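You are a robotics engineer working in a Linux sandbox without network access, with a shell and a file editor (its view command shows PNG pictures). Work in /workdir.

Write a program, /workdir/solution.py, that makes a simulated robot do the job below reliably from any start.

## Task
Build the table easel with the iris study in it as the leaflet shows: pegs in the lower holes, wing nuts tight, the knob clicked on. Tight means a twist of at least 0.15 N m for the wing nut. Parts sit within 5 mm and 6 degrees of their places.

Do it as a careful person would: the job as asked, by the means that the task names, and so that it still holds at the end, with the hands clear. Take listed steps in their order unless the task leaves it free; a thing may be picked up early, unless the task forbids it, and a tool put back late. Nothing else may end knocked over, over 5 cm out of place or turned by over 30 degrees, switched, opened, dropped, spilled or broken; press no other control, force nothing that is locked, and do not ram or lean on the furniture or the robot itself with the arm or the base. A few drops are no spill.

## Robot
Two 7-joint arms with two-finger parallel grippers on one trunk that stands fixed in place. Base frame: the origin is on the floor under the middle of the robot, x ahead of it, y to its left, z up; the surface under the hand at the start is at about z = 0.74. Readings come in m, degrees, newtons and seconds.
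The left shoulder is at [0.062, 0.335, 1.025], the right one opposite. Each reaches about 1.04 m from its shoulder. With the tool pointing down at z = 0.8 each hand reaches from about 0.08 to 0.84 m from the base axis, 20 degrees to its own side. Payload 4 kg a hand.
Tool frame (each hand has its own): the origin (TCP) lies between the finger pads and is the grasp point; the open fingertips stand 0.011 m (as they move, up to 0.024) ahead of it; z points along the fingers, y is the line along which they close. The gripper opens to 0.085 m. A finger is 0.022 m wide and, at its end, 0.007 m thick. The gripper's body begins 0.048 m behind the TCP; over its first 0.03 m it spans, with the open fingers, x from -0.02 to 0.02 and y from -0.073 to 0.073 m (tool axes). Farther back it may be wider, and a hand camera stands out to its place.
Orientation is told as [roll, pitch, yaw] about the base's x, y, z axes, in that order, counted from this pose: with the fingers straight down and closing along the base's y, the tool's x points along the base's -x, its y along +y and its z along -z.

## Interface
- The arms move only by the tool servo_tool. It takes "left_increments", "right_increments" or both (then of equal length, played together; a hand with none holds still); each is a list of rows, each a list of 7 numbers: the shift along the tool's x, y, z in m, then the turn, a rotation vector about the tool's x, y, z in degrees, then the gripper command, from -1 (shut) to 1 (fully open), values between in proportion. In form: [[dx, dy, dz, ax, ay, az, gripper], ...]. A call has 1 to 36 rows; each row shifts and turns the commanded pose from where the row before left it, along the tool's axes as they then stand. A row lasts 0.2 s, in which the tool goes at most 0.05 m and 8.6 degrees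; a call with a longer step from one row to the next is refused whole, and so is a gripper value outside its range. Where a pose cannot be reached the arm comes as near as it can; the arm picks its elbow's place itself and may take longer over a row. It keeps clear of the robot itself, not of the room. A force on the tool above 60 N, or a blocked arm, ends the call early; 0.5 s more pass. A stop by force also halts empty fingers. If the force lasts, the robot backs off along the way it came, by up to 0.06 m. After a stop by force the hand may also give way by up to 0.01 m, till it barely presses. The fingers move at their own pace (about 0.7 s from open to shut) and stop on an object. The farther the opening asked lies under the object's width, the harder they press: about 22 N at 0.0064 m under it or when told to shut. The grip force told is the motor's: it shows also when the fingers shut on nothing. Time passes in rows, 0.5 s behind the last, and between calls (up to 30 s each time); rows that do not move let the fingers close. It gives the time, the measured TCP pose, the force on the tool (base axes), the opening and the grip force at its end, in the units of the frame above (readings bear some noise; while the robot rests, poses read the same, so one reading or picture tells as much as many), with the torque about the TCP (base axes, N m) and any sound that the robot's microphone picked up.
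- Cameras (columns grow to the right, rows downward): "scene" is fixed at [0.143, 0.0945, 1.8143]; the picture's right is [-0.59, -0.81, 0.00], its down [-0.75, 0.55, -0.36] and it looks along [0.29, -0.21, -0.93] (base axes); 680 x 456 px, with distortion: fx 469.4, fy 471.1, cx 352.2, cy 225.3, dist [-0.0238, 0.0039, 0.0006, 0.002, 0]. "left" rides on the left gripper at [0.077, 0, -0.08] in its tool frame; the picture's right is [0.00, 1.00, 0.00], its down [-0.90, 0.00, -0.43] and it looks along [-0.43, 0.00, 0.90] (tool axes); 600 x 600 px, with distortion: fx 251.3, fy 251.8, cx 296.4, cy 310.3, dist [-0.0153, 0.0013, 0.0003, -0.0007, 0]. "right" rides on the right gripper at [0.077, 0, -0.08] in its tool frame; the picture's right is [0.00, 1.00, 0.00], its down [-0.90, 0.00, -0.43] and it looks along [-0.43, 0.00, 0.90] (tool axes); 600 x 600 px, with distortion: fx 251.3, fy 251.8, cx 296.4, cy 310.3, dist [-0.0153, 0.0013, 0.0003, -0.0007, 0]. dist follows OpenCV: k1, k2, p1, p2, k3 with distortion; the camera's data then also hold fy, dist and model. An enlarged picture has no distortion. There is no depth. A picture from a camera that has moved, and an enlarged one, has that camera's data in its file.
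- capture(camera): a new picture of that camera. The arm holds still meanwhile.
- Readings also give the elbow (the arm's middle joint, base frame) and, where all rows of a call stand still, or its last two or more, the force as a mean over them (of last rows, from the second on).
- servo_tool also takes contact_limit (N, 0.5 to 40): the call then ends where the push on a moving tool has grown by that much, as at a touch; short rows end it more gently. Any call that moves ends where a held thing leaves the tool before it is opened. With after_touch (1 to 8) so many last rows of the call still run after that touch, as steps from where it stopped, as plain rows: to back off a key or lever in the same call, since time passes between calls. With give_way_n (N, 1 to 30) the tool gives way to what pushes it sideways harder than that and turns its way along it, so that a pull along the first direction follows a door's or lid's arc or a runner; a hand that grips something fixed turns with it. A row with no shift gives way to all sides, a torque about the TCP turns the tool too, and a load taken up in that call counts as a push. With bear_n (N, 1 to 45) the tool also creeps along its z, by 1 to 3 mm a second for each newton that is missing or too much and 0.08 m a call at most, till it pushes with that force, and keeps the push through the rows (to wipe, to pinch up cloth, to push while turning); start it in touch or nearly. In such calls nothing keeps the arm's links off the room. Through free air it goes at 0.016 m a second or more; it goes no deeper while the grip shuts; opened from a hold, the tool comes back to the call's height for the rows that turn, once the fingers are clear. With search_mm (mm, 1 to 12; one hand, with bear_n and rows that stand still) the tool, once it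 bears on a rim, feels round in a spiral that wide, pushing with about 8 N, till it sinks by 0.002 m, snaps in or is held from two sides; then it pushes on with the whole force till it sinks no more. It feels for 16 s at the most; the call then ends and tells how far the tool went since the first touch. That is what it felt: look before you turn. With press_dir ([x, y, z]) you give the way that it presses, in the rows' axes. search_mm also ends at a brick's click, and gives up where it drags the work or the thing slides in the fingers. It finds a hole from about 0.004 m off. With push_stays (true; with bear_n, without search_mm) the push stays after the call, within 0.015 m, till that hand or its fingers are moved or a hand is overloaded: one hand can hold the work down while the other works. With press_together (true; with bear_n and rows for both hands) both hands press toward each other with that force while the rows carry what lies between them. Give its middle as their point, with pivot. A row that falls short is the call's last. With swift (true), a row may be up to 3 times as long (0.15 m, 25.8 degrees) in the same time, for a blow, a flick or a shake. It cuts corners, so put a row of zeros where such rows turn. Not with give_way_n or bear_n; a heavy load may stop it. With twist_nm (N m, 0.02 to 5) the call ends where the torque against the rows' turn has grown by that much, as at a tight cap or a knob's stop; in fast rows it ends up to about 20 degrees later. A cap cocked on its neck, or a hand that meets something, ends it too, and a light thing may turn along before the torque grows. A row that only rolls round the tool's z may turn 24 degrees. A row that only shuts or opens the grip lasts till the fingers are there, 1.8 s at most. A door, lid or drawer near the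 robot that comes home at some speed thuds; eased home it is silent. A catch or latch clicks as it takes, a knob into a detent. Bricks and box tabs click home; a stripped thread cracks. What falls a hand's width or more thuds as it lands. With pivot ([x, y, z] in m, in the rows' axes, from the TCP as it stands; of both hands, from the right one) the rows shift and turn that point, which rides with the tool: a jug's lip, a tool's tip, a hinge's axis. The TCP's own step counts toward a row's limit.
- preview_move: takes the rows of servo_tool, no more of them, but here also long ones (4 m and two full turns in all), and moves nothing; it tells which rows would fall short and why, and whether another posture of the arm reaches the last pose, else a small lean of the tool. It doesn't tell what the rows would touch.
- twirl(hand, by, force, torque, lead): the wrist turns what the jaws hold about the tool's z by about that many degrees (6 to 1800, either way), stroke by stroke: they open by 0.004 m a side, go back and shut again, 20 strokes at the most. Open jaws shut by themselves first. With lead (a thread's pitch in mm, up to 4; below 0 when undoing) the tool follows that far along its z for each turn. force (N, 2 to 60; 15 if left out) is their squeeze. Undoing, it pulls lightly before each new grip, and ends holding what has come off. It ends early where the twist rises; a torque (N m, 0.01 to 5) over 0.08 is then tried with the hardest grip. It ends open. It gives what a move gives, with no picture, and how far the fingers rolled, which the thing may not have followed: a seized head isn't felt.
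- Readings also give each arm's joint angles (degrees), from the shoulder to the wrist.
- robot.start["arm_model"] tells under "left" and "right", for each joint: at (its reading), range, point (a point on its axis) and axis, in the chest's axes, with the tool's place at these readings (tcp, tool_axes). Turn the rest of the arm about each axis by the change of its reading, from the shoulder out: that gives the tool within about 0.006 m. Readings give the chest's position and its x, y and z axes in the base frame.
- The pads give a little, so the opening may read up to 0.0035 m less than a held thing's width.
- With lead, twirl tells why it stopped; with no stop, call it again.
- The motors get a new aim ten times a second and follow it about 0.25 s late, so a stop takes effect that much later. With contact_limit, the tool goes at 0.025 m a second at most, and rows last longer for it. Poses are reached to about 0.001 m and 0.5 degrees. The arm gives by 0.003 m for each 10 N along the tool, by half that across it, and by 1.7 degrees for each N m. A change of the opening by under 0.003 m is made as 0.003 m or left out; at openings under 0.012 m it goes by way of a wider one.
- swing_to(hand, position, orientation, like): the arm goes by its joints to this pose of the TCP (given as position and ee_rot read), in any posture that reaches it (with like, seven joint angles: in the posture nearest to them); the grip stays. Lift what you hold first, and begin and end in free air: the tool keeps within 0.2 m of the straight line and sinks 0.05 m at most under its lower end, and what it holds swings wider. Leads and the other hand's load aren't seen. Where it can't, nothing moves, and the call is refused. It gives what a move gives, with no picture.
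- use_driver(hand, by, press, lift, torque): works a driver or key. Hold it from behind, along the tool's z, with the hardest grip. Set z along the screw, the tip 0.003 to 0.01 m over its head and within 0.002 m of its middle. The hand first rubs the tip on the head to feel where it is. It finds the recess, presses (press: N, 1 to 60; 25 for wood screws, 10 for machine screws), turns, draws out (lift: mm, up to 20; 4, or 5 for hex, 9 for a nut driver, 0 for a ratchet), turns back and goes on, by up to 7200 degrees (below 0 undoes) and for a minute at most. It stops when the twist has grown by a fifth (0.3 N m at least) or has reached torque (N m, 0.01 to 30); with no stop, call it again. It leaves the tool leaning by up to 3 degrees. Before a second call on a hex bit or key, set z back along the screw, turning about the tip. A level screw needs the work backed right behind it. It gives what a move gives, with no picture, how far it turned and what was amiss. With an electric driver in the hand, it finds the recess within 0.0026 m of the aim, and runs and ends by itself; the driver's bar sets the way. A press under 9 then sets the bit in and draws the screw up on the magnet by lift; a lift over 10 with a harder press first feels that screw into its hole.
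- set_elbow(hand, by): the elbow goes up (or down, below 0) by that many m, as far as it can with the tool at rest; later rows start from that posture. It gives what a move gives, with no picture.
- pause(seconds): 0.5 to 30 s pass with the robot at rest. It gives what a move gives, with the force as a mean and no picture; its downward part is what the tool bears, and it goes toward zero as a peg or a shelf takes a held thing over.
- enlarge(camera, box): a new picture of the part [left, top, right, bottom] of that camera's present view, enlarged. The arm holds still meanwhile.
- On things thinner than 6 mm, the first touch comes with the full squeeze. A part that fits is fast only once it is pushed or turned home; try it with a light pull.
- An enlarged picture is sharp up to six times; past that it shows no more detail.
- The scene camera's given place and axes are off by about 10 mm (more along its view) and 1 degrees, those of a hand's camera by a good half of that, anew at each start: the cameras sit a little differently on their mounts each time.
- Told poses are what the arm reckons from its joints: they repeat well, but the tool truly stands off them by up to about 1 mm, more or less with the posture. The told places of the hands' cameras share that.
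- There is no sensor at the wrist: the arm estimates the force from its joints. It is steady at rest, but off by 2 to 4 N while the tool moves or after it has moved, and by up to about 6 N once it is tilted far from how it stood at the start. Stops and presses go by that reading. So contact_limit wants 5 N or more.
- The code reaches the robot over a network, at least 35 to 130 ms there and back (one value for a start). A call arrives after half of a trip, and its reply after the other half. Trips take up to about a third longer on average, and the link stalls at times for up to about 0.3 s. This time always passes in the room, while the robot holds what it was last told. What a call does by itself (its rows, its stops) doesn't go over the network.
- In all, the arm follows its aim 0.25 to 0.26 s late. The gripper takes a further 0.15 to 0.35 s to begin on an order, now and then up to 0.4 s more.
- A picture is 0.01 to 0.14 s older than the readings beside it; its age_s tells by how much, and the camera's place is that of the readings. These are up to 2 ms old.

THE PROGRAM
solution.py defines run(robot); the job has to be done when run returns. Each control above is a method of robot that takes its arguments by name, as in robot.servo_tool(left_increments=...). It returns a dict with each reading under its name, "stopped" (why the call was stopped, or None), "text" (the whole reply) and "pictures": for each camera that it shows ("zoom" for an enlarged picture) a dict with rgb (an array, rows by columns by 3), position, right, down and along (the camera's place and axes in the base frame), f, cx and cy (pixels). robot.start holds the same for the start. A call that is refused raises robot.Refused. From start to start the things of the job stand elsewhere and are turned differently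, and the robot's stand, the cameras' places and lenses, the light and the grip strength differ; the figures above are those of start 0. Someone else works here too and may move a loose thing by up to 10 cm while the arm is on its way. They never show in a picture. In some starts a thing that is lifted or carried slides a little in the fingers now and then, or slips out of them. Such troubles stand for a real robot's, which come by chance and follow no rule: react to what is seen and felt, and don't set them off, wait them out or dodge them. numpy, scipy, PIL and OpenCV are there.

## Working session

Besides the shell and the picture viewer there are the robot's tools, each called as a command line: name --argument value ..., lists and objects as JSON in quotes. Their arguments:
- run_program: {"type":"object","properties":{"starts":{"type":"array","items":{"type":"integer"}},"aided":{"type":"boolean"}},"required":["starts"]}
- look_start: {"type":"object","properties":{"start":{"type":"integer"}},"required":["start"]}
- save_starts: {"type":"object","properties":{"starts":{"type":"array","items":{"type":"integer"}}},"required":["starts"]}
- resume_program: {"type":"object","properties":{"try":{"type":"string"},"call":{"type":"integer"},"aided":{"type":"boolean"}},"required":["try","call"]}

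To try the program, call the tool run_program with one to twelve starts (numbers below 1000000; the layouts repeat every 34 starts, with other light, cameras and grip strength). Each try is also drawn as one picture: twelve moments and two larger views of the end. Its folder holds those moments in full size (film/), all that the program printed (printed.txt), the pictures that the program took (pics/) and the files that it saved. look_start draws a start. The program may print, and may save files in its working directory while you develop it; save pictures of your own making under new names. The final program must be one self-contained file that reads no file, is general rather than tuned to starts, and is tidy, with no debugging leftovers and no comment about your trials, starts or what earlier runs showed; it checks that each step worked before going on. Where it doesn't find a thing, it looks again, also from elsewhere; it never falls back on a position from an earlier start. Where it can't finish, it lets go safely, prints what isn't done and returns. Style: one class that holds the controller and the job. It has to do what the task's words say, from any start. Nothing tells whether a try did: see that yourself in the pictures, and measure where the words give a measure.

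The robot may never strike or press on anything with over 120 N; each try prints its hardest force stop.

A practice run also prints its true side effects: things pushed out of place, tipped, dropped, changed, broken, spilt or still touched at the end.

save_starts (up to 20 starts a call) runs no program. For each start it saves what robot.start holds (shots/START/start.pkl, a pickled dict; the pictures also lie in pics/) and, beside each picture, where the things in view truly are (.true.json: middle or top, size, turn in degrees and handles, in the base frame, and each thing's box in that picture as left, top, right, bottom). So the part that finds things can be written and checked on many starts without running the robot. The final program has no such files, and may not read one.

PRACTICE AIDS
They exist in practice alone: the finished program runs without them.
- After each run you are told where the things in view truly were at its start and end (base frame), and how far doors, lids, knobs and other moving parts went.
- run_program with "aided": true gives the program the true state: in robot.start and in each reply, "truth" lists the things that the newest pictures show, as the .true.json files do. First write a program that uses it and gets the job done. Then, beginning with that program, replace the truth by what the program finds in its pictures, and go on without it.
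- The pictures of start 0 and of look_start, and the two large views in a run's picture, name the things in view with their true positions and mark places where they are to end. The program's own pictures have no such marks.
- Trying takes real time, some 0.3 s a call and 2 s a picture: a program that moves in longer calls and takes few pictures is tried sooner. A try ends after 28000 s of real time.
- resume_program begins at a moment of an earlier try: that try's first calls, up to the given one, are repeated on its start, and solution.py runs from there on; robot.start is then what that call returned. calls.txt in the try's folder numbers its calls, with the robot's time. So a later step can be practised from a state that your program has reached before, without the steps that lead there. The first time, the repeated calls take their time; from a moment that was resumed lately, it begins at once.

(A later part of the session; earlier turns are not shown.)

```bash
cd /workdir; cat src/o_plan.py
```

```text
    # ------------------------------------------------------------ choosing grasps

    def obstacles(self, without=None):
        parts = [hull_at(part.sort, part.pose) for part in self.parts if part is not without and part.pose is not None]
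        return np.concatenate([*self.fixtures.values(), *self.ghosts, *parts])

    def standing(self, number):
        """The obstacles that cannot be cleared away when the step of this number is due."""
        boxes = [*self.fixtures.values()] + [hull_at(KINDS[step.name], self.site @ step.seat) for step in LEAFLET[:number]]
        study = self.parts[STUDY]
        return np.concatenate(boxes + ([hull_at(study.sort, study.pose)] if number < STUDY and study.pose is not None else []))

    def options(self, hand, sort, poses, index, fixed, leads=()):
        """Which of the grasps the hand can have on a part at the pose beside each, and at what cost.

        Without leads, the part goes straight up from the table and so does the empty hand. With them,
        it passes these offsets, and the empty hand may also draw back along the fingers.
        """
        grasps, arm = grasps_of(sort), hand.arm
        tools = poses @ grasps.tool[index]
        on_table, leads = not len(leads), np.array(leads if len(leads) else [LIFT * UP])
        wrists = tools[:, :3, 3] - tools[:, :3, 2] * arm.lengths[2] - arm.shoulder
        far = np.maximum(np.linalg.norm(wrists, axis=1), np.linalg.norm(wrists + leads[-1], axis=1))
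        which = np.nonzero((tools[:, 2, 2] < 0.3) & (far < 0.729))[0]
        boxes = placed(grasps.boxes[index[which]], tools[which])
        fine = (lowest(boxes[:, :4]) > self.height + FLOOR_ROOM) & (lowest(boxes[:, 4:]) > self.height + 0.004)
        which, boxes = which[fine], boxes[fine]

        def gaps(boxes, offsets, against, far):
            moving = boxes.copy()
            moving[:, :, 3] += np.reshape(offsets, (-1, 1, 3))
            return clearance(moving, against, far)

        gap = np.full((len(which), 2), np.inf)
        corners_of_way = np.vstack([np.zeros(3), leads])
        for a, b in zip(corners_of_way, leads):
            for offset in np.linspace(a, b, int(np.linalg.norm(b - a) / 0.022) + 2):
                fingers, body = gaps(boxes[:, :4], offset, fixed, 0.006), gaps(boxes[:, 4:], offset, fixed, 0.01)
                gap = np.minimum(gap, np.column_stack([fingers, body]))
                fine = gap.min(1) > 0.0008
                which, boxes, gap = which[fine], boxes[fine], gap[fine]
        own = placed(grasps.boxes[index[which]], grasps.tool[index[which]])
        exits = np.full((len(which), 3), np.nan)
        for way in ([UP * np.ones((len(which), 1))] if on_table else [UP * np.ones((len(which), 1)), -tools[which, :3, 2]]):
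            free = np.ones(len(which), bool)
            for length in np.array([0.2, 0.5, 1.0]) * LIFT:
                in_part = np.einsum('nji,nj->ni', poses[which, :3, :3], way * length)
                needed = 0.006 if length == LIFT else -0.0003
                free &= gaps(own, in_part, placed(sort.form.body, np.eye(4))[0], 0.007) > needed
                if not on_table:
                    free &= gaps(boxes, way * length, fixed, 0.002) > 0.0008
            exits[free] = way[free] * LIFT
        fine = np.isfinite(exits[:, 0])
        which, gap, exits = which[fine], gap[fine], exits[fine]
        joints = postures(arm, tools[which])
        cost, ends = strain(arm, joints), []
        for offset in [leads[-1]] + [exits] * (not on_table):
            there = tools[which]
            there[:, :3, 3] += offset
            ends.append(postures(arm, there))
            cost = np.where(np.abs(ends[-1] - joints).max(2) < 70, np.maximum(cost, strain(arm, ends[-1])), np.inf)
        best = np.argsort(cost, 1)[:, :8]
        cost = np.take_along_axis(cost, best, 1)
        cost += ((1 - gap / (0.006, 0.01)) ** 2 @ (1.5, 3) + 0.5 * (1 + tools[which, 2, 2]))[:, None]
        fine = np.isfinite(cost[:, 0])
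        return Record(hand=hand, which=which[fine], index=index[which][fine], pose=poses[which][fine], exit=exits[fine],
                      cost=cost[fine], joints=np.take_along_axis(ends[0], best[..., None], 1)[fine])

    def all_options(self, hand, sort, poses, index, fixed, leads=()):
        """The options for each of the grasps at each of the poses."""
        poses = np.reshape(poses, (-1, 4, 4))
        return self.options(hand, sort, np.repeat(poses, len(index), 0), np.tile(index, len(poses)), fixed, leads)

    def picks(self, part, fixed):
        """For each hand, the options for taking a part from where it lies.

        Those like a grasp that failed cost more, and so do leaning ones on the tips of a nut with a wing on the table.
        """
        grasps = grasps_of(part.sort)
        found = [self.all_options(hand, part.sort, part.pose, np.arange(len(grasps.cost)), fixed) for hand in self.hands]
        for picks in found if part.rolled else ():
            picks.cost += 5 * ((grasps.width > 0.02) & (np.abs(grasps.tool[:, 2, 2]) > 0.1))[picks.index, None]
        for picks, (hand, tool) in itertools.product(found, part.shunned):
            unlike = (grasps.tool[picks.index] - tool)[:, :3] / (0.5, 0.5, 0.5, 0.025)
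            picks.cost += (3 if hand is picks.hand else 1) * np.exp(-(unlike ** 2).sum((1, 2)))[:, None]
        return found

    def cheapest(self, part, picks, places, fixed, extra=None):
        """The best move that takes a part by one of the picks and sets it down by one of the places."""
        hand, grasps = picks.hand, grasps_of(part.sort)
        row = np.full(len(grasps.cost), -1)
        row[picks.index] = np.arange(len(picks.index))
        k = np.nonzero(row[places.index] >= 0)[0]
        base = grasps.cost[places.index[k]] + (0 if extra is None else extra[k])
        order = np.argsort(base + places.cost[k, 0] + picks.cost[row[places.index[k]], 0])[:400]
        k, base = k[order], base[order]
        i = row[places.index[k]]
        a, b = np.nan_to_num(picks.joints[i][:, :, None]), np.nan_to_num(places.joints[k][:, None])
        cost = base[:, None, None] + picks.cost[i][:, :, None] + places.cost[k][:, None]
        cost = cost + np.abs(a - b).max(3) / 150 + 2 * (a[..., 5] * b[..., 5] < 0)
        cost += np.abs(a - self.joints(hand)).max(3) / 400
        for flat in np.argsort(cost, None)[:60]:
            n, p, q = np.unravel_index(flat, cost.shape)
            links = link_boxes(hand.arm, [a[n, p, 0], b[n, 0, q]])[:, 1:]
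            if np.isfinite(cost[n, p, q]) and clearance(links, fixed).min() > 0.03 and lowest(links).min() > self.height + 0.03:
                grasp = picks.index[i[n]]
                return Record(part=part, hand=hand, tool=grasps.tool[grasp], width=grasps.width[grasp], pick=a[n, p, 0],
                              place=b[n, 0, q], goal=places.pose[k[n]], exit=places.exit[k[n]], cost=cost[n, p, q],
                              step=None, lean=np.eye(4), giving=None)
        return None

    @staticmethod
    def varied(sort, index, costs, *rests, count=24):
        """Some of the cheapest grasps, all unlike, that suit the part lying in each of these ways."""
        grasps = grasps_of(sort)
        index = index[np.argsort(grasps.cost[index] + costs)]
        for rest in rests:
            tools = rest @ grasps.tool[index]
            index = index[(lowest(placed(grasps.boxes[index], tools)) > FLOOR_ROOM) & (tools[:, 2, 2] < -0.1)]
        keys = np.round(np.hstack([grasps.tool[index, :3, 2] * 9, grasps.tool[index, :3, 1] * 9,
                                   grasps.tool[index, :3, 3] / 0.05]))
        return index[np.sort(np.unique(keys, axis=0, return_index=True)[1])][:count]

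    def seatings(self, hand, step, fixed, index=None):
        """The options for setting a step's part in its seat in the easel."""
        sort, grasps = KINDS[step.name], grasps_of(KINDS[step.name])
        index = np.arange(len(grasps.cost)) if index is None else index
        index = index[grasps.cost[index] < WEAK]
        if step.name == 'nut':
            index = index[grasps.width[index] < 0.02]
        if step.name == 'knob':
            index = index[grasps.tool[index, 2, 2] < -0.85][:400]
        for point in step.sights:
            tools = grasps.tool[index]
            seen = apply(inverse(CAMERA), np.einsum('nji,nj->ni', tools[:, :3, :3], point - tools[:, :3, 3]))
            beside = np.linalg.norm((tools @ CAMERA)[:, :2, 3], axis=1) > 0.045
            index = index[(seen[:, 1] < 0.58 * seen[:, 2]) & (seen[:, 1] > -seen[:, 2]) & beside]
        turns = np.array([turn('z', a) for a in range(0, 360, 15)]) if step.name == 'nut' else sort.alike
        return self.all_options(hand, sort, self.site @ step.seat @ turns, index, fixed, step.leads @ self.site[:3, :3].T)

    def spots(self, part, rest, fixed):
        """For one free spot on the table after another, the poses that the part may be laid in there, with their costs.

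        A small part, which would bounce if it fell, is best kept near where it is and well inside the table's edges.
        """
        xy = np.stack(np.meshgrid(np.arange(0.24, 0.9, 0.02), np.arange(-0.6, 0.5, 0.02)), -1).reshape(-1, 2)
        points = np.column_stack([xy, np.full(len(xy), self.height + 0.004)])
        fixed = np.concatenate([fixed, self.reserved] + [each.room for each in self.loose() if each is not part])
        dots = placed(np.zeros((1, 3, 2)), np.array([shift(*p) for p in points]))
        room = np.minimum(clearance(dots, fixed, 0.07), self.within(points) - 0.03)
        cost, risk = np.linalg.norm(xy - HANDY, axis=1) / 0.1, np.zeros(len(xy))
        if part.sort.small:
            carried = np.linalg.norm(xy - self.centre(part)[:2], axis=1)
            cost, risk = np.minimum(cost, carried / 0.04), carried / 0.25 + np.maximum(0.13 - self.within(points), 0) / 0.05
        cost += risk - room / 0.025 + np.where(room > 0.025, 0, np.inf)
        while np.isfinite(cost.min()):
            best = cost.argmin()
            cost[np.linalg.norm(xy - xy[best], axis=1) < 0.03] = np.inf
            poses = np.array([shift(*xy[best], self.height) @ turn('z', yaw) @ rest for yaw in range(0, 360, 20)])
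            gap = clearance(placed(part.sort.form.hull, poses), fixed, 0.03)
            edge = np.array([self.within(apply(pose, corners(part.sort.form.bounds))).min() for pose in poses])
            fine = (gap > 0.016) & (edge > 0.015)
            if fine.any():
                yield poses[fine], (0.03 - gap[fine]) / 0.02 + risk[best]

    def within(self, points):
        """How far points lie inside the table's edges."""
        local = apply(inverse(self.table.pose), points)
        return np.min([local[..., 0], self.table.depth - local[..., 0], -local[..., 1]], 0)

    def direct_move(self, part, step, picks, fixed):
        """The best move that takes a part straight to its seat."""
        moves = [self.cheapest(part, pick, self.seatings(pick.hand, step, fixed, pick.index), fixed) for pick in picks]
        move = min(filter(None, moves), key=lambda move: move.cost, default=None)
        if move:
            move.step, move.turn = step, rigid(inverse(self.site @ step.seat) @ move.goal)
        return move

    def next_move(self, part, step):
        """The move that seats a part or, if there is no good one, lays it down so that there will be one."""
        fixed = self.obstacles(part)
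        picks = self.picks(part, fixed)
        direct = self.direct_move(part, step, picks, fixed)
        if step.name == 'study' or direct and direct.cost < 6 + 3 * part.layings:
            return direct
        staged = self.staging(part, step, picks, fixed, fixed)
        if not staged and not part.sort.small and part.pose[2, :3] @ part.sort.rests[0][2, :3] < 0.9:
            staged = first_of(self.passing(part, step, pick, fixed) for pick in picks if len(pick.index))
        return direct if direct and (not staged or staged.cost + 1 > direct.cost) else staged

    def clearing(self, part):
        """The move that lays a part aside for later."""
        fixed, number = self.obstacles(part), self.last_use(part)
        later = np.concatenate([fixed, self.standing(number)])
        return None if number == STUDY else self.staging(part, LEAFLET[number], self.picks(part, fixed), fixed, later)

    @staticmethod
    def last_use(part):
        return max(number for number, step in enumerate(LEAFLET) if step.name == part.name)

    def staging(self, part, step, picks, fixed, later):
        """The best move to a spot on the table from which the part gets on to its seat, among the later obstacles."""
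        sort, grasps = part.sort, grasps_of(part.sort)
        every = np.arange(len(grasps.cost))
        seatings = [self.seatings(hand, step, later, every) for hand in self.hands]
        layings = sorted(sort.layings, key=lambda laying: -round(3 * laying[0][2, :3] @ step.seat[2, :3]))
        for rank, (rest, lean) in enumerate(layings):
            firsts = [(pick, self.varied(sort, pick.index, pick.cost[:, 0], rest @ lean)) for pick in picks]
            seconds = []
            for seating in seatings:
                costs = np.full(len(every), np.inf)
                np.minimum.at(costs, seating.index, grasps.cost[seating.index] + seating.cost[:, 0])
                seconds.append((seating.hand, self.varied(sort, seating.index, seating.cost[:, 0], rest), costs))
            if rank and not any(len(index) for _, index, _ in seconds):
                index = np.unique(np.concatenate([self.varied(sort, every, 0, rest, goal @ tilt)
                                                  for goal, tilt in layings if goal is layings[0][0]]))
                seconds = [(hand, index, grasps.cost + 3) for hand in self.hands]
            firsts, seconds = ([entry for entry in entries if len(entry[1])] for entries in (firsts, seconds))
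            best, found = None, 0
            for poses, crowding in itertools.islice(self.spots(part, rest, later), 36) if firsts and seconds else ():
                then = np.full(len(poses), np.inf)
                for hand, index, costs in seconds:
                    again = self.all_options(hand, sort, poses, index, later)
                    np.minimum.at(then, again.which // len(index), costs[again.index] + again.cost[:, 0])
                fine = np.isfinite(then)
                for pick, index in firsts if fine.any() else ():
                    places = self.all_options(pick.hand, sort, poses[fine] @ lean, index, fixed)
                    move = self.cheapest(part, pick, places, fixed, (then + crowding)[fine][places.which // len(index)])
                    if move:
                        found += 1
                        best = move if best is None or move.cost < best.cost else best
                if best and best.cost < 4 + 0.5 * found:
                    break
            if best:
                best.lean = lean
                return best
        return None

    def meeting(self, part, hands, grasps, fixed):
< truncated lines 241-264 >
...ht way up."""
        sort, grasps, hands = part.sort, grasps_of(part.sort), (picks.hand, self.other(picks.hand))
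        gives = self.varied(sort, picks.index, picks.cost[:, 0], count=60)
        takes = self.varied(sort, np.nonzero(grasps.cost < WEAK)[0], 0, sort.rests[0], count=120)
        rows = [np.nonzero(picks.index == give)[0][0] for give in gives]
        givers, takers = (np.array([placed(hand_boxes(grasps.width[i], 2 * FINGER_ROOM), grasps.tool[i])[0] for i in index])
                          for index in (gives, takes))
        gaps = np.array([clearance(givers, boxes, 0.025) for boxes in takers])
        costs = np.where(gaps > 0.008, grasps.cost[gives] + picks.cost[rows, 0] + (0.025 - gaps) / 0.008, np.inf)
        totals = costs.min(1) + grasps.cost[takes] + 2 * (sort.rests[0] @ grasps.tool[takes])[:, 2, 2]
        found = {}
        for i in np.argsort(totals)[:min(np.isfinite(totals).sum(), 16)]:
            k = costs[i].argmin()
            meeting = self.meeting(part, hands, grasps.tool[[gives[k], takes[i]]], fixed)
            if meeting:
                found[takes[i]] = Record(part=part, hand=picks.hand, tool=grasps.tool[gives[k]], width=grasps.width[gives[k]],
                                         pick=picks.joints[rows[k], 0], goal=meeting.pose, place=meeting.joints[0],
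                                         taker=meeting.joints[1], cost=costs[i, k] + meeting.cost)
        taken = Record(hand=hands[1], index=np.array(list(found)), cost=np.array([[each.cost] for each in found.values()]),
                       joints=np.array([[each.taker] for each in found.values()]))
        move = self.staging(part, step, [taken], fixed, fixed) if found else None
        if move:
            move.giving = next(each for each in found.values() if np.array_equal(each.taker, move.pick))
        return move

    def pick_cost(self, sort, pose, fixed):
        """What it would cost to take a part that lies so among these obstacles."""
        grasps, least = grasps_of(sort), np.inf
        for picks in (self.all_options(hand, sort, pose, np.arange(len(grasps.cost)), fixed) for hand in self.hands):
            cost = grasps.cost[picks.index, None] + picks.cost
            best = np.unravel_index(np.argsort(cost, None)[:200], cost.shape)
            links = link_boxes(picks.hand.arm, np.nan_to_num(picks.joints[best]))[:, 1:]
            least = min(least, cost[best][clearance(links, fixed) > 0.04].min(initial=np.inf))
        return least

    def is_hemmed_in(self, part):
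        """Whether a loose part lies on others, where the easel is to stand, or so that it would be hard to take later."""
        key = np.round(np.array([part.pose, self.site]) / 0.01).tobytes()
        if part.hemmed[0] != key:
            gap = clearance(hull_at(part.sort, part.pose)[None], placed(EASEL_ROOM, self.site)[0])[0]
            now, later = (self.pick_cost(part.sort, part.pose, self.standing(n)) for n in (0, self.last_use(part)))
            part.hemmed = key, gap < 0.006 or later > max(now + 0.8, 3.5) or np.isinf(later)
        return part.hemmed[1] or is_propped(part.sort, part.pose)

    def making_room(self, part, attempt, depth=1):
        """The move that clears away a loose part without which the attempt would find a move for this one."""
        others = [each for each in self.loose() if each is not part and each.name != 'study' and each.layings < 4]
        others.sort(key=lambda each: np.linalg.norm(self.centre(each) - self.centre(part)))
        homes = [each.pose for each in others]
        for absent in [[each] for each in others] + [others]:
            for each in absent:
                each.pose = None
            move = attempt()
            for each, home in zip(others, homes):
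                each.pose = home
            if move:
                hands = placed(hand_boxes(move.width, FINGER_ROOM), np.array([part.pose, move.goal]) @ move.tool)
                part.room = np.concatenate([*hands, grown(hull_at(part.sort, move.goal), 0.02)])
                for each in absent:
                    if len(absent) == 1 or clearance(hull_at(each.sort, each.pose)[None], part.room)[0] < 0.005:
                        move = self.clearing(each) or depth and self.making_room(each, lambda: self.clearing(each), 0)
                        if move:
                            return move
        return None

    def prospects(self, part, along, fixed):
        """For the lengths by which a part is free to slide along a direction, how hard it would be to take it there.

        A small part may turn on the way, and be left behind.
        """
        standing, costs = self.standing(self.done), {}
        outcomes = [(about(self.centre(part), turn('z', angle)) @ part.pose, share)
                    for angle, share in ((0, 1), (-50, 0.85), (50, 0.7))[:3 if part.sort.small else 1]]
        for length in (0.025, 0.04, 0.06, 0.09, 0.12):
            slide = np.array([moved(part.pose, along * (length + more)) for more in (-0.01, 0, 0.012)])
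            if (clearance(placed(part.sort.form.hull, slide), fixed).min() < 0.006
                    or self.within(apply(slide[-1], corners(part.sort.form.bounds))).min() < 0.04):
                break
            picks = np.array([[self.pick_cost(part.sort, moved(pose, along * length * share), boxes)
                               for boxes in (fixed, standing)] for pose, share in outcomes])
            room = clearance(placed(part.sort.form.hull, slide[1]), standing, 0.15)[0]
            costs[length] = np.minimum((picks + (0, 4)).min(1), 25).mean() - 30 * room
        return {length: min(cost + 60 * (far - length) + 10 * far for far, cost in costs.items() if far >= length)
                for length in costs}

    def shoving(self, part):
        """The move by which the shut fingertips push a part, as squarely as they can, to where it is easier to take."""
        fixed, shut, best = self.obstacles(part), hand_boxes(0.0), None
        tools = np.array([turn('z', yaw) @ turn('y', lean) @ turn('z', roll) @ frame(FINGERS_DOWN) for yaw, lean, roll
                          in itertools.product(range(0, 360, 10), (0, 15, 25, 35, 45, 60), range(0, 360, 30))])
        tools[:, :2, 3] = self.centre(part)[:2] - tools[:, :2, 2] * fingertip(0.0)
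        tools[:, 2, 3] = self.height + FLOOR_ROOM - lowest(placed(shut, tools))
        tools = tools[lowest(placed(shut[4:], tools)) > self.height + 0.003]
        for yaw in range(0, 360, 10 if part.sort.small else 20):
            along, starts, near = turn('z', yaw)[:3, 0], tools.copy(), np.arange(len(tools))
            ahead, whim = self.prospects(part, along, fixed), self.random.uniform(0, 2 * part.shoves)
            for _ in range(60 if ahead else 0):
                near = near[clearance(placed(shut, starts[near]), hull_at(part.sort, part.pose), 0.006) < 0.005]
                starts[near, :3, 3] -= 0.003 * along
            askew = np.abs(np.cross(starts[:, :3, :2].swapaxes(1, 2), UP) @ along).min(1)
            extra = whim + 10 * askew + 8 * np.maximum(-starts[:, :3, 2] @ along, 0) ** 2 + starts[:, 2, 2]
            for length, then in ahead.items():
                offsets, free = [LIFT * UP, 0.03 * UP, *np.outer(np.linspace(0, length, 6), along)], np.arange(len(starts))
                ways = np.array([shift(*offset) @ starts for offset in offsets])
                free = free[then + extra < (best.cost if best else 50)]
                for poses in ways[::-1]:
                    free = free[clearance(placed(shut, poses[free]), fixed, 0.004) > 0.003]
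                for hand in self.hands if len(free) else ():
                    first, *others = (postures(hand.arm, ways[k, free]) for k in (0, 2, -1))
                    cost = np.max([strain(hand.arm, q) + 99 * ~(np.abs(q - first).max(2) < 60) for q in (first, *others)], 0)
                    cost += then + extra[free, None]
                    i, k = np.unravel_index(cost.argmin(), cost.shape)
                    if cost[i, k] < (best.cost if best else 50):
                        best = Record(part=part, hand=hand, way=ways[[0, 2, -1], free[i]], pick=first[i, k], tool=None,
                                      goal=moved(part.pose, length * along), cost=cost[i, k])
        return best

    def plan(self):
        """The next move: one that makes room where room is needed, else one that brings the step's part on."""
        step = LEAFLET[self.done]
        hemmed = sorted(filter(self.is_hemmed_in, self.loose()),
                        key=lambda part: (part.name != step.name, not is_propped(part.sort, part.pose)))
        own = [part for part in hemmed[:1] if part.name == step.name]
        move = first_of(self.clearing(part) for part in hemmed[len(own):] if part.layings < 3)
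        stuck = [part for part in hemmed if part.sort.small and part.shoves < 3
                 and np.isinf(self.pick_cost(part.sort, part.pose, self.standing(self.done)))]
        move = move or first_of(map(self.shoving, stuck))
        if move:
            return move
        twins = [part for part in self.loose() if part.name == step.name]
        moves = [move for move in (self.next_move(part, step) for part in twins) if move]
        if moves:
            return min(moves, key=lambda move: move.cost + 2 * (move.step is None) - 9 * any(move.part is p for p in own))
        move = (first_of(self.making_room(part, lambda: self.next_move(part, step)) for part in twins)
                or first_of(self.shoving(part) for part in twins + hemmed if part.shoves < 9 and part.name != 'study'))
        if move is None:
            for part in twins:
                self.disbelieve(part)
            raise Trouble(f'there is no way to bring the {step.name} to its seat')
        return move

    # ------------------------------------------------------------ choosing the site

    def from_above(self, point, headings, fixed, opening, rolls=(-180, 180)):
        """The best hand, pose and posture for having the fingertips straight down on a point; None if there is none."""
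        poses = np.array([shift(*point) @ turn('z', yaw) @ frame(FINGERS_DOWN) @ shift(0, 0, -fingertip(0.01))
                          for yaw in headings])
        blocked = clearance(placed(hand_boxes(opening)[2:], poses), fixed) < 0.002
        best = Record(cost=np.inf)
        for hand in self.hands:
            joints = postures(hand.arm, shift(0, 0, 0.025) @ poses)
            cost = strain(hand.arm, joints) + np.abs(np.nan_to_num(joints) - self.joints(hand)).max(2) / 200
            roll = joints[..., 6] * hand.arm.signs[6]
            cost[blocked[:, None] | (roll < rolls[0]) | (roll > rolls[1])] = np.inf
            i, k = np.unravel_index(cost.argmin(), cost.shape)
            if cost[i, k] < best.cost:
                best = Record(cost=cost[i, k], hand=hand, pose=poses[i], joints=joints[i, k])
        return best if np.isfinite(best.cost) else None

    def rehearse(self, budget):
        """What building at the site would cost, as far as the budget goes, and the boxes that the hands would need."""
        total, zones = 0.0, [placed(EASEL_ROOM, self.site)[0]]
        for number in (15, 10, 11, STUDY, 8, 5, 6, 12, 7, 14, 9, 3, 4, 1, 2):
            step, fixed = LEAFLET[number], self.standing(number)
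            grasps, part = grasps_of(KINDS[step.name]), self.parts[number]
            if number == STUDY and part.pose is not None:
                move = self.direct_move(part, step, self.picks(part, fixed), fixed)
                total += 0.3 * move.cost if move else 30
                continue
            good = np.nonzero(grasps.cost < 1.6)[0]
            seatings = [self.seatings(hand, step, fixed, good[::1 + len(good) // 1300 * 2]) for hand in self.hands]
            costs = np.concatenate([grasps.cost[each.index] + each.cost[:, 0] for each in seatings])
            total += 0.3 * np.sort(costs)[:6].mean() if len(costs) else 30
            if len(costs):
                index, pose = (np.concatenate([getattr(each, field) for each in seatings])[costs.argmin()]
                               for field in ('index', 'pose'))
                zones.append(placed(grasps.boxes[index], pose @ grasps.tool[index])[0])
            if step.name == 'peg':
                total += 4 * (self.peg_pusher(number, PEG_DIPS[2], self.standing(0)) is None)
            if step.name in ('nut', 'knob'):
                point = apply(self.site, (step.seat[0, 3], 0, KNOB_TOP if step.name == 'knob' else PADDLE_HEIGHT))
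                stand = self.from_above(point, range(0, 360, 45), fixed, CLEAR_OF_WINGS)
                total += 0.5 * stand.cost if stand else 30
            if total > budget:
                break
        zones = np.concatenate(zones)
        return total, zones[lowest(zones[:, None]) < self.height + 0.06]

    def sites(self):
        """Yields the places where the easel might stand, each with the cost of getting the sole there and making room."""
        sole = self.parts[0]
        others = [hull_at(part.sort, part.pose) for part in self.loose() if part is not sole]

        def in_the_way(poses):
            return sum(clearance(placed(EASEL_ROOM, poses), boxes, 0.01) < 0.006 for boxes in others)

        for pose in sole.pose @ sole.sort.alike if sole.pose[2, 2] > 0.9 else ():
            room = clearance(placed(EASEL_ROOM, pose), self.standing(0))[0]
            if room > 0.012:
                yield pose, 0.8 * in_the_way(pose)[0] + 2 * (room < 0.025)
        poses = np.array([shift(x, y, self.height) @ turn('z', yaw) for x in np.arange(0.36, 0.64, 0.025)
                          for y in np.arange(-0.45, 0.25, 0.025) for yaw in range(-180, 1, 15)])
        poses = poses[[self.within(apply(pose, corners(block(214, (-88, 78), 0)))).min() > 0.03 for pose in poses]]
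        room = clearance(placed(EASEL_ROOM, poses), self.standing(0), 0.12)
        effort = 2.5 + 0.8 * in_the_way(poses)
        promise = effort + np.linalg.norm(poses[:, :2, 3] - HANDY, axis=1) / 0.12 - room / 0.05 - poses[:, 0, 1]
        promise[room < 0.03] = np.inf
        for _ in range(8):
            if np.isfinite(promise.min()):
                best = promise.argmin()
                yield poses[best], effort[best]
                promise[np.abs((poses - poses[best]) / (0.6, 0.6, 0.6, 0.06)).max((1, 2)) < 1] = np.inf

    def choose_site(self):
        """Settles where the easel will stand: where the sole lies, unless another place is worth the work."""
        best = Record(cost=np.inf)
        for self.site, effort in self.sites():
            cost, zones = self.rehearse(best.cost - effort)
            if cost + effort < best.cost:
                best = Record(cost=cost + effort, site=self.site, zones=zones)
        self.site, self.reserved, sole = best.site, best.zones, self.parts[0]
        if min(np.abs(self.site - pose).max() for pose in sole.pose @ sole.sort.alike) < 1e-6:
            sole.pose, self.done = self.site, 1
```

```bash
cd /workdir; cat src/s_handle.py | sed -n 1,340p
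```

```text
    # ------------------------------------------------------------ taking parts and laying them down

    def pick(self, move):
        """Takes a part from the table and lifts it."""
        hand, part, opening = move.hand, move.part, min(move.width + FINGER_ROOM, WIDE_OPEN)
        self.park(self.other(hand))
        hand.opening = min(hand.opening, opening)
        planned = part.pose @ move.tool
        self.travel(hand, moved(planned, LIFT * UP), move.pick)
        if not self.look_over(hand, part):
            raise Trouble(f'the {part.name} lies otherwise than it seemed')
        self.glance()
        part.shunned.append((hand, move.tool))
        tool = part.pose @ move.tool
        way = [moved(tool, height * UP) for height in (0.05, 0.03, 0.015, 0.0)]
        gap = clearance(placed(hand_boxes(move.width, FINGER_ROOM), way), self.obstacles(part)).min()
        if gap < -0.0007 or track(hand.arm, self.joints(hand), way) is None:
            raise Trouble(f'the {part.name} has to be taken in another way')
        hand.opening, hand.escape = opening, [way[1], hand.aim]
        self.run_through(hand, [hand.aim, *straight(hand.aim, way[0], 0.02), *straight(way[0], way[1], 0.007)])
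        graze = GRAZE * is_by_wings(move)
        if self.push(hand, moved(tool, -graze * UP)) > 0.003 + graze:
            raise Trouble(f'the fingers met something on their way to the {part.name}')
        if not self.grip(move, Record(pose=part.pose, grasp=move.tool, joints=move.pick)):
            self.lose(part)
            raise Trouble(f'the {part.name} did not come between the fingers')
        way = [moved(hand.aim, height * UP) for height in (0.004, 0.01, LOW_LIFT, 0.045, LIFT)]
        onward = self.low_way(move, way[2]) if part.sort.small and not move.step else []
        self.run_through(hand, way[:3] if onward else way)
        hand.escape = []
        self.run_through(hand, onward, OUT_OF_REACH)

    def low_way(self, move, start):
        """The poses that take the held part low over the table to its spot, if that way is free."""
        hand, end = move.hand, move.goal @ move.tool
        way = straight(start, moved(end, LOW_LIFT * UP), 0.02)
        path = track(hand.arm, self.joints(hand), [start, *way, end, moved(end, LIFT * UP)])
        if path is None or strain(hand.arm, path).max() > strain(hand.arm, np.array([move.pick, move.place])).max() + 3:
            return []
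        fixed = np.concatenate([self.obstacles(move.part), self.arm_boxes(self.other(hand))])
        return way if self.is_free(hand, path[:-2], fixed, 0.008) else []

    def grip(self, move, origin):
        """Shuts the fingers on a part, which may be laid back at its origin; tells whether it has come between them."""
        hand, opening = move.hand, move.hand.opening
        for asked in (move.width - 0.005, 0.0) if is_by_wings(move) else (0.0,):
            self.set_jaws(hand, asked)
            if not -0.0035 < self.reading(hand, 'opening') - move.width < 0.002:
                self.set_jaws(hand, opening)
                return False
        slip = inverse(self.tool(hand)) @ move.part.pose @ move.tool
        hand.hold = nudge((slip[0, 3], 0, slip[2, 3], 0, rotation_vector(slip[:3, :3])[1], 0)) @ inverse(move.tool)
        hand.load, hand.width, hand.origin = move.part, move.width, origin
        return True

    def hand_over(self, move):
        """Lets one hand pick a part up and hold it out, and the other take it."""
        giver, hand, part = move.giving.hand, move.hand, move.part
        self.pick(move.giving)
        self.travel(giver, move.giving.goal @ move.giving.tool, move.giving.place)
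        if not self.check_hold(giver):
            raise Trouble(f'the {part.name} sits askew in the fingers')
        self.set_jaws(hand, move.width + 2 * FINGER_ROOM)
        self.travel(hand, part.pose @ move.tool @ shift(0, 0, -LIFT), move.pick)
        view = self.picture(hand, apply(part.pose, corners(part.sort.form.bounds)), 20)
        self.refit([view], [part], shift(*self.centre(part)), (1.5, 1.5, 1.5, 0.7, 0.7, 0.7), [], 0.004)
        tool, hand.escape = part.pose @ move.tool, [hand.aim]
        gap = clearance(placed(hand_boxes(hand.opening), tool), placed(hand_boxes(giver.width), giver.aim)[0])[0]
        if (gap < 0.002 or self.push(hand, tool) > 0.003
                or not self.grip(move, Record(pose=move.goal, grasp=move.tool, joints=move.place))):
            raise Trouble(f'the {part.name} cannot be handed over')
        hand.escape = []
        self.let_go(giver, -LIFT * giver.aim[:3, 2])

    def fit_hold(self, hand, views):
        """Finds how a part sits in the fingers, where it may have slid or tipped; the first view is that hand's own."""
        part, view = hand.load, views[0]
        part.pose = held = view.tool @ hand.hold
        pace = min(np.ptp(part.sort.form.bounds, axis=1).max() / 8, 0.008)
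        tip = 13 if part.name == 'nut' else 7 if part.sort.small else 4
        starts = [shift(*way * pace) for way in np.array([(1, 0, 0), (-1, 0, 0), (0, 0, 1), (0, 0, -1)])]
        starts += [turn('y', side * tip * times) for times in (1, 2, 0.25, 0.5)[:2 * len(views)] for side in (-1, 1)]
        pads = view.tool @ shift(0, 0, fingertip(hand.width) - 0.008)
        roll = 8 if part.name == 'nut' and hand.width > 0.02 else 0.4
        spin = 10 if part.name == 'nut' and 0.011 < hand.width < 0.02 else 0
        starts += [turn('z', side * spin) for side in (-1, 1) if spin]
        for _ in range(3):
            pivot = frame(pads[:3, :3], self.centre(part)) if part.sort.small else pads
            result = self.refit(views, [part], pivot, (3, 0.4, 3, roll, 4, max(roll, spin / 2)), starts, 0.6 * pace)
            if result.count <= 8 or result.share > (0.55 if part.sort.small else 0.72):
                break
            starts = [shift(x * pace, 0, z * pace) @ turn('y', a * 2 * tip) @ turn('z', b * spin)
                      for x, z, a, b in self.random.normal(size=(20, 4))]
        if result.count > 8 and result.share < 0.45:
            part.pose = held
            return False
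        part.pose = unrolled(part.pose, held) if part.name == 'nut' and not spin else part.pose
        hand.hold = inverse(view.tool) @ part.pose
        return True

    def check_hold(self, hand, around=np.zeros((0, 3))):
        """Measures anew how a part sits in the fingers; returns the view if it can be made out."""
        points = apply(self.tool(hand) @ hand.hold, corners(hand.load.sort.form.bounds))
        view = self.picture(hand, np.vstack([points, around]), 20)
        return view if self.fit_hold(hand, [view]) else None

    def let_go(self, hand, way_out):
        part, hand.load = hand.load, None
        part.pose, hand.escape = self.tool(hand) @ hand.hold, [moved(hand.aim, way_out)]
        self.set_jaws(hand, hand.width + FINGER_ROOM)
        self.run_through(hand, [moved(hand.aim, way_out * share) for share in (0.06, 0.15, 0.3, 0.5, 0.75, 1)])
        hand.escape = []

    def lay(self, hand, goal, grasp, joints, lean=np.eye(4)):
        """Sets the held part down on a spot of the table that is still free, where it rights itself from its lean."""
        part = hand.load
        near = self.neighbours(part, goal, 0.13) if goal is not hand.origin.pose else []
        distance, angle = apart(hand.aim, moved(goal @ grasp, LOW_LIFT * UP))
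        if distance > 0.005 or angle > 3:
            self.bring(hand, moved(goal @ grasp, LIFT * UP), joints)
        if near:
            self.verify(self.picture(hand), near, 0.2)
        tool = goal @ inverse(hand.hold) if self.check_hold(hand) else goal @ grasp
        if apart(tool, goal @ grasp)[1] > 15 or track(hand.arm, self.joints(hand), straight(hand.aim, tool)) is None:
            tool = goal @ grasp
        spare = min(lowest(placed(hand_boxes(hand.width), tool))[0] - FLOOR_ROOM,
                    lowest(placed(part.sort.form.hull, tool @ hand.hold))[0] + 0.001) - self.height
        tool, hand.escape = moved(tool, -min(spare, 0.001) * UP), [hand.aim]
        above = moved(tool, np.clip(hand.aim[2, 3] - tool[2, 3], 0.02, 0.05) * UP)
        self.run_through(hand, straight(hand.aim, above) + straight(above, moved(tool, 0.02 * UP), 0.015))
        if self.push(hand, tool) > 0.008 and near:
            for each in near:
                self.lose(each)
            raise Trouble(f'something lies where the {part.name} was to be laid')
        self.let_go(hand, LIFT * UP)
        drift = self.centre(part) - apply(goal, part.sort.form.middle)
        part.pose, part.layings = moved(goal @ inverse(lean), drift * (1, 1, 0)), part.layings + 1
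        self.look_over(hand, part)

    def shove(self, move):
        """Pushes a part along the table; afterwards it has to be found anew."""
        hand, part, (above, start, end) = move.hand, move.part, move.way
        self.bring(hand, above, move.pick)
        planned = self.centre(part)
        self.look_over(hand, part)
        self.set_jaws(hand, 0.0)
        start, hand.escape = moved(start, self.centre(part) - planned), [above]
        part.shoves += 1
        if self.push(hand, start) > 0.003:
            raise Trouble(f'the fingers met something on their way to the {part.name}')
        self.push(hand, end)
        back = moved(hand.aim, 0.01 * unit((start - end)[:3, 3]))
        way = [back, moved(back, 0.03 * UP), moved(start, 0.03 * UP), above]
        hand.escape = way[1:]
        self.run_through(hand, [back] + [pose for a, b in zip(way, way[1:]) for pose in straight(a, b, 0.02)])
        part.pose, hand.escape = move.goal, []
        self.set_jaws(hand, WIDE_OPEN)
        self.lose(part)

    # ------------------------------------------------------------ seating a part

    def level(self):
        """Draws the measured easel toward its true form, standing flat on the table."""
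        flat = shift(*self.site[:2, 3], self.height) @ turn('z', heading(self.site[:3, 0]))
        for part, step in zip(self.built(), LEAFLET):
            local = inverse(self.site) @ part.pose
            part.pose = flat @ (local if part.name == 'nut' else between(step.seat, local, 0.5))
        self.site, self.cover = flat, None

    def target(self, step):
        """The easel's frame as the parts that take a step's part tell it."""
        frames = [self.parts[number].pose @ inverse(LEAFLET[number].seat) for number, _ in step.mates]
        if len(frames) == 1:
            return frames[0]
        points = [apply(each, point) for each, (_, point) in zip(frames, step.mates)]
        return shift(*np.mean(points, 0)) @ turn('z', heading(points[1] - points[0])) @ shift(*-step.mouth)

    def before_seat(self, move, offset):
        """The tool's pose with the held part at an offset from its seat."""
        return self.target(move.step) @ shift(*offset) @ move.step.seat @ move.turn @ inverse(move.hand.hold)

    def entries(self, step):
        """Points round the places where a step's part enters the easel."""
        return np.concatenate([apply(self.site, point + corners(block(60, 60, 60))) for _, point in step.mates])

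    def easel_groups(self):
        return [(self.built(), self.site, PLAY['sole'])] + [
            ([part], part.pose @ shift(0, 0, 0.02 * (part.name in ('upright', 'mast'))), PLAY[part.name])
            for part in self.built()[1:]]

    def side_views(self, move):
        """A view of a part's way into its seat from the other hand, if that keeps watch."""
        points = apply(self.site, move.step.mouth + corners(block(170, 60, 260)))
        return [self.picture(move.watch, points, 0)] if move.watch else []

    def measure(self, move, unrest=0.15, shove=0.0):
        """Measures the held part and the easel together, adding to what the last pictures told.

        Meanwhile the parts may have used that share of their play, and the easel may have been shoved so far.
        """
        hand, part = move.hand, move.part
        points = apply(self.tool(hand) @ hand.hold, corners(part.sort.form.bounds))
        tall = np.ptp(points[:, 2]) > 0.1
        view = self.picture(hand, np.vstack([self.entries(move.step), points[:0] if tall else points]))
        part.pose, views = view.tool @ hand.hold, [view, *self.side_views(move)]
        if shove:
            lever = np.sign(move.step.seat[0, 3]) * 0.185
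            starts = [turn('z', np.degrees(way / lever)) for way in np.linspace(shove, 0, 3, endpoint=False)]
            self.refit([view], self.built(), self.site @ shift(-0.62 * lever), (1, 1, 0, 0, 0, 0.4), starts, 0.002)
        if move.watch:
            for each, eye in self.adjust(views, self.easel_groups(), 0.005).eyes:
                each.pose = eye
            self.fit_hold(hand, [*views, self.picture(hand, points, 20)])
        groups = [([part], view.tool, (1.5, 0.4, 1.5, 0.4, 2, 0.4))] + self.easel_groups()
        if self.cover is not None:
            groups = [(members, pivot, np.multiply(spread, unrest if k else 0.4))
                      for k, (members, pivot, spread) in enumerate(groups)]
        result = self.adjust(views, groups, 0.003, self.cover)
        count, share = result.seen[id(part)]
        if count > (60 if tall else 25) and share < (0.45 if part.sort.small else 0.68) and not move.watch:
            if not self.fit_hold(hand, views):
                raise Trouble(f'the {part.name} sits askew in the fingers')
            result = self.adjust(views, groups, 0.003, self.cover)
        self.accept(result)
        self.cover, hand.hold = result.cover, inverse(view.tool) @ part.pose
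        return result

    def post_watch(self, move):
        """Brings the other hand to where its camera shows how the held part leans in the fingers; None if it can't."""
        hand, watch, point = move.hand, self.other(move.hand), apply(self.site, move.step.mouth)
        seated = self.before_seat(move, (0, 0, 0))
        path = track(hand.arm, self.joints(hand), straight(hand.aim, seated) + straight(seated, moved(seated, move.exit)))
        if path is None:
            return None
        swept = np.concatenate([self.arm_boxes(hand, joints) for joints in path])
        fixed = np.concatenate([self.obstacles(), swept])

        def drawback(tools):
            eyes = (tools @ watch.camera)[:, :3, 3]
            facing = np.abs(unit(eyes - point) @ hand.aim[:3, 1])
            lines = np.array([[shift(*dot) for dot in np.linspace(point, eye, 8)] for eye in eyes])
            dots = placed(np.zeros((1, 3, 2)), lines).reshape(len(eyes), -1, 5, 3)
            seen = clearance(dots, self.arm_boxes(hand)) > 0.015
            return np.where(seen & (facing > 0.45), 8 * (1 - facing), np.inf)

        spots = [self.viewpoint([watch], point, far, (40, 55, 70, 85), fixed, drawback) for far in (0.22, 0.29, 0.37)]
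        for spot in sorted(filter(None, spots), key=lambda spot: spot.cost):
            try:
                self.travel(watch, spot.pose, spot.joints)
            except Trouble as trouble:
                print(f'A look is left out: {trouble}.')
                continue
            self.set_jaws(watch, WIDE_OPEN)
            if clearance(self.arm_boxes(watch)[None], swept)[0] > 0.01:
                return watch
        self.park(watch)
        return None

    def across(self, step):
        """The two directions across a part's way into its seat, and the direction out of it."""
        out = self.site[:3, :3] @ unit(step.leads[0])
        return np.array([self.site[:3, 0], np.cross(out, self.site[:3, 0])]), out

    def insight(self, move, tool):
        """For each part that takes the held one, how much a picture from this pose would tell of its place."""
        hand, step = move.hand, move.step
        view = Record(**{**vars(hand.lens), 'pose': tool @ hand.camera @ hand.mount,
                         'blockers': [(hand_boxes(hand.width)[:9], tool, 0.0),
                                      (move.part.sort.form.solids, tool @ hand.hold, -0.001)]})
        tables = []
        for number, point in step.mates:
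            mate = self.parts[number]
            others = [(part.sort.form.solids, part.pose, -0.0004) for part in self.built() if part is not mate]
            samples = edge_samples(view, mate.sort.form, mate.pose, others, 3)
            points = apply(mate.pose, samples.points)
            near = np.linalg.norm(points - apply(self.site, point), axis=1) < 0.045
            rows = np.array([((project(view, points + MM * side) - samples.uv) * samples.normal).sum(1)[near]
                             for side in self.across(step)[0]])
            tables.append(rows @ rows.T)
        return np.array(tables)

    def peek(self, move):
        """Where the held part hides the places it has to enter, looks at them from beside."""
        hand, step = move.hand, move.step
        known = self.insight(move, hand.aim)

        def doubt(tables):
            return (1 / (1 + np.linalg.eigvalsh(tables))).sum()

        if np.linalg.eigvalsh(known).min() > 6:
            return
        outer = self.before_seat(move, step.leads[-1])
        self.run_through(hand, straight(hand.aim, outer, 0.015))
        fixed = np.concatenate([self.obstacles(move.part), self.arm_boxes(self.other(hand))])
        choices = []
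        for x, y in itertools.product((-0.14, -0.07, 0, 0.07, 0.14), (-0.06, 0, 0.06)):
            pose = moved(outer, self.site[:3, :3] @ (x, y, 0))
            way = straight(outer, pose, 0.01)
            path = track(hand.arm, self.joints(hand), way[3::4] + way[-1:])
            boxes = np.concatenate([placed(hand_boxes(hand.width), way), placed(move.part.sort.form.hull, way @ hand.hold)], 1)
            if path is not None and path[:, 3].min() > 15 and clearance(boxes, fixed).min() > 0.01:
                choices.append((pose, self.insight(move, pose)))
        for _ in range(2):
            pose, tables = min(choices, key=lambda choice: doubt(known + choice[1]), default=(outer, 0))
            if np.linalg.eigvalsh(known).min() > 6 or doubt(known + tables) > 0.7 * doubt(known):
                break
            self.run_through(hand, straight(hand.aim, outer, 0.03) + straight(outer, pose, 0.03))
            hand.escape, known = [outer], known + tables
            self.measure(move)
        self.run_through(hand, straight(hand.aim, self.before_seat(move, step.leads[-1]), 0.03))

    def approach(self, move):
        """Brings the held part before its seat, and measures both."""
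        hand, step = move.hand, move.step
        lead = self.site[:3, :3] @ step.leads[-1]
        self.travel(hand, moved(move.goal @ move.tool, lead), move.place)
        self.level()
        view = self.check_hold(hand, self.entries(step))
        if view is None:
            raise Trouble(f'the {move.part.name} sits askew in the fingers')
        if step.name == 'mast' and pinned(view, move.part.pose) < -0.5:
            origin = hand.origin
            flip = inverse(origin.pose) @ flipped(move.part.sort, origin.pose)
            hand.hold, origin.pose, origin.grasp = hand.hold @ flip, origin.pose @ flip, flip @ origin.grasp
            raise Trouble('the mast is upside down')
        self.find_easel(view, self.site[:3, 3])
        self.level()
        way = [self.before_seat(move, offset) for offset in (*step.leads[::-1], (0, 0, 0))]
        if (clearance(placed(hand_boxes(hand.width), way), self.obstacles(move.part)).min() < -0.002
                or track(hand.arm, self.joints(hand), straight(hand.aim, way[1]) + straight(*way[1:])) is None):
            raise Trouble(f'the {move.part.name} cannot be seated as it sits in the fingers')
        hand.escape = [way[0]]
        self.run_through(hand, straight(hand.aim, way[0], 0.01))
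        move.watch = self.post_watch(move) if step.name in ('mast', 'study') else None
        if not move.watch:
            self.run_through(hand, straight(way[0], way[1], 0.01))
        self.measure(move)
        if not move.watch:
            self.peek(move)
```

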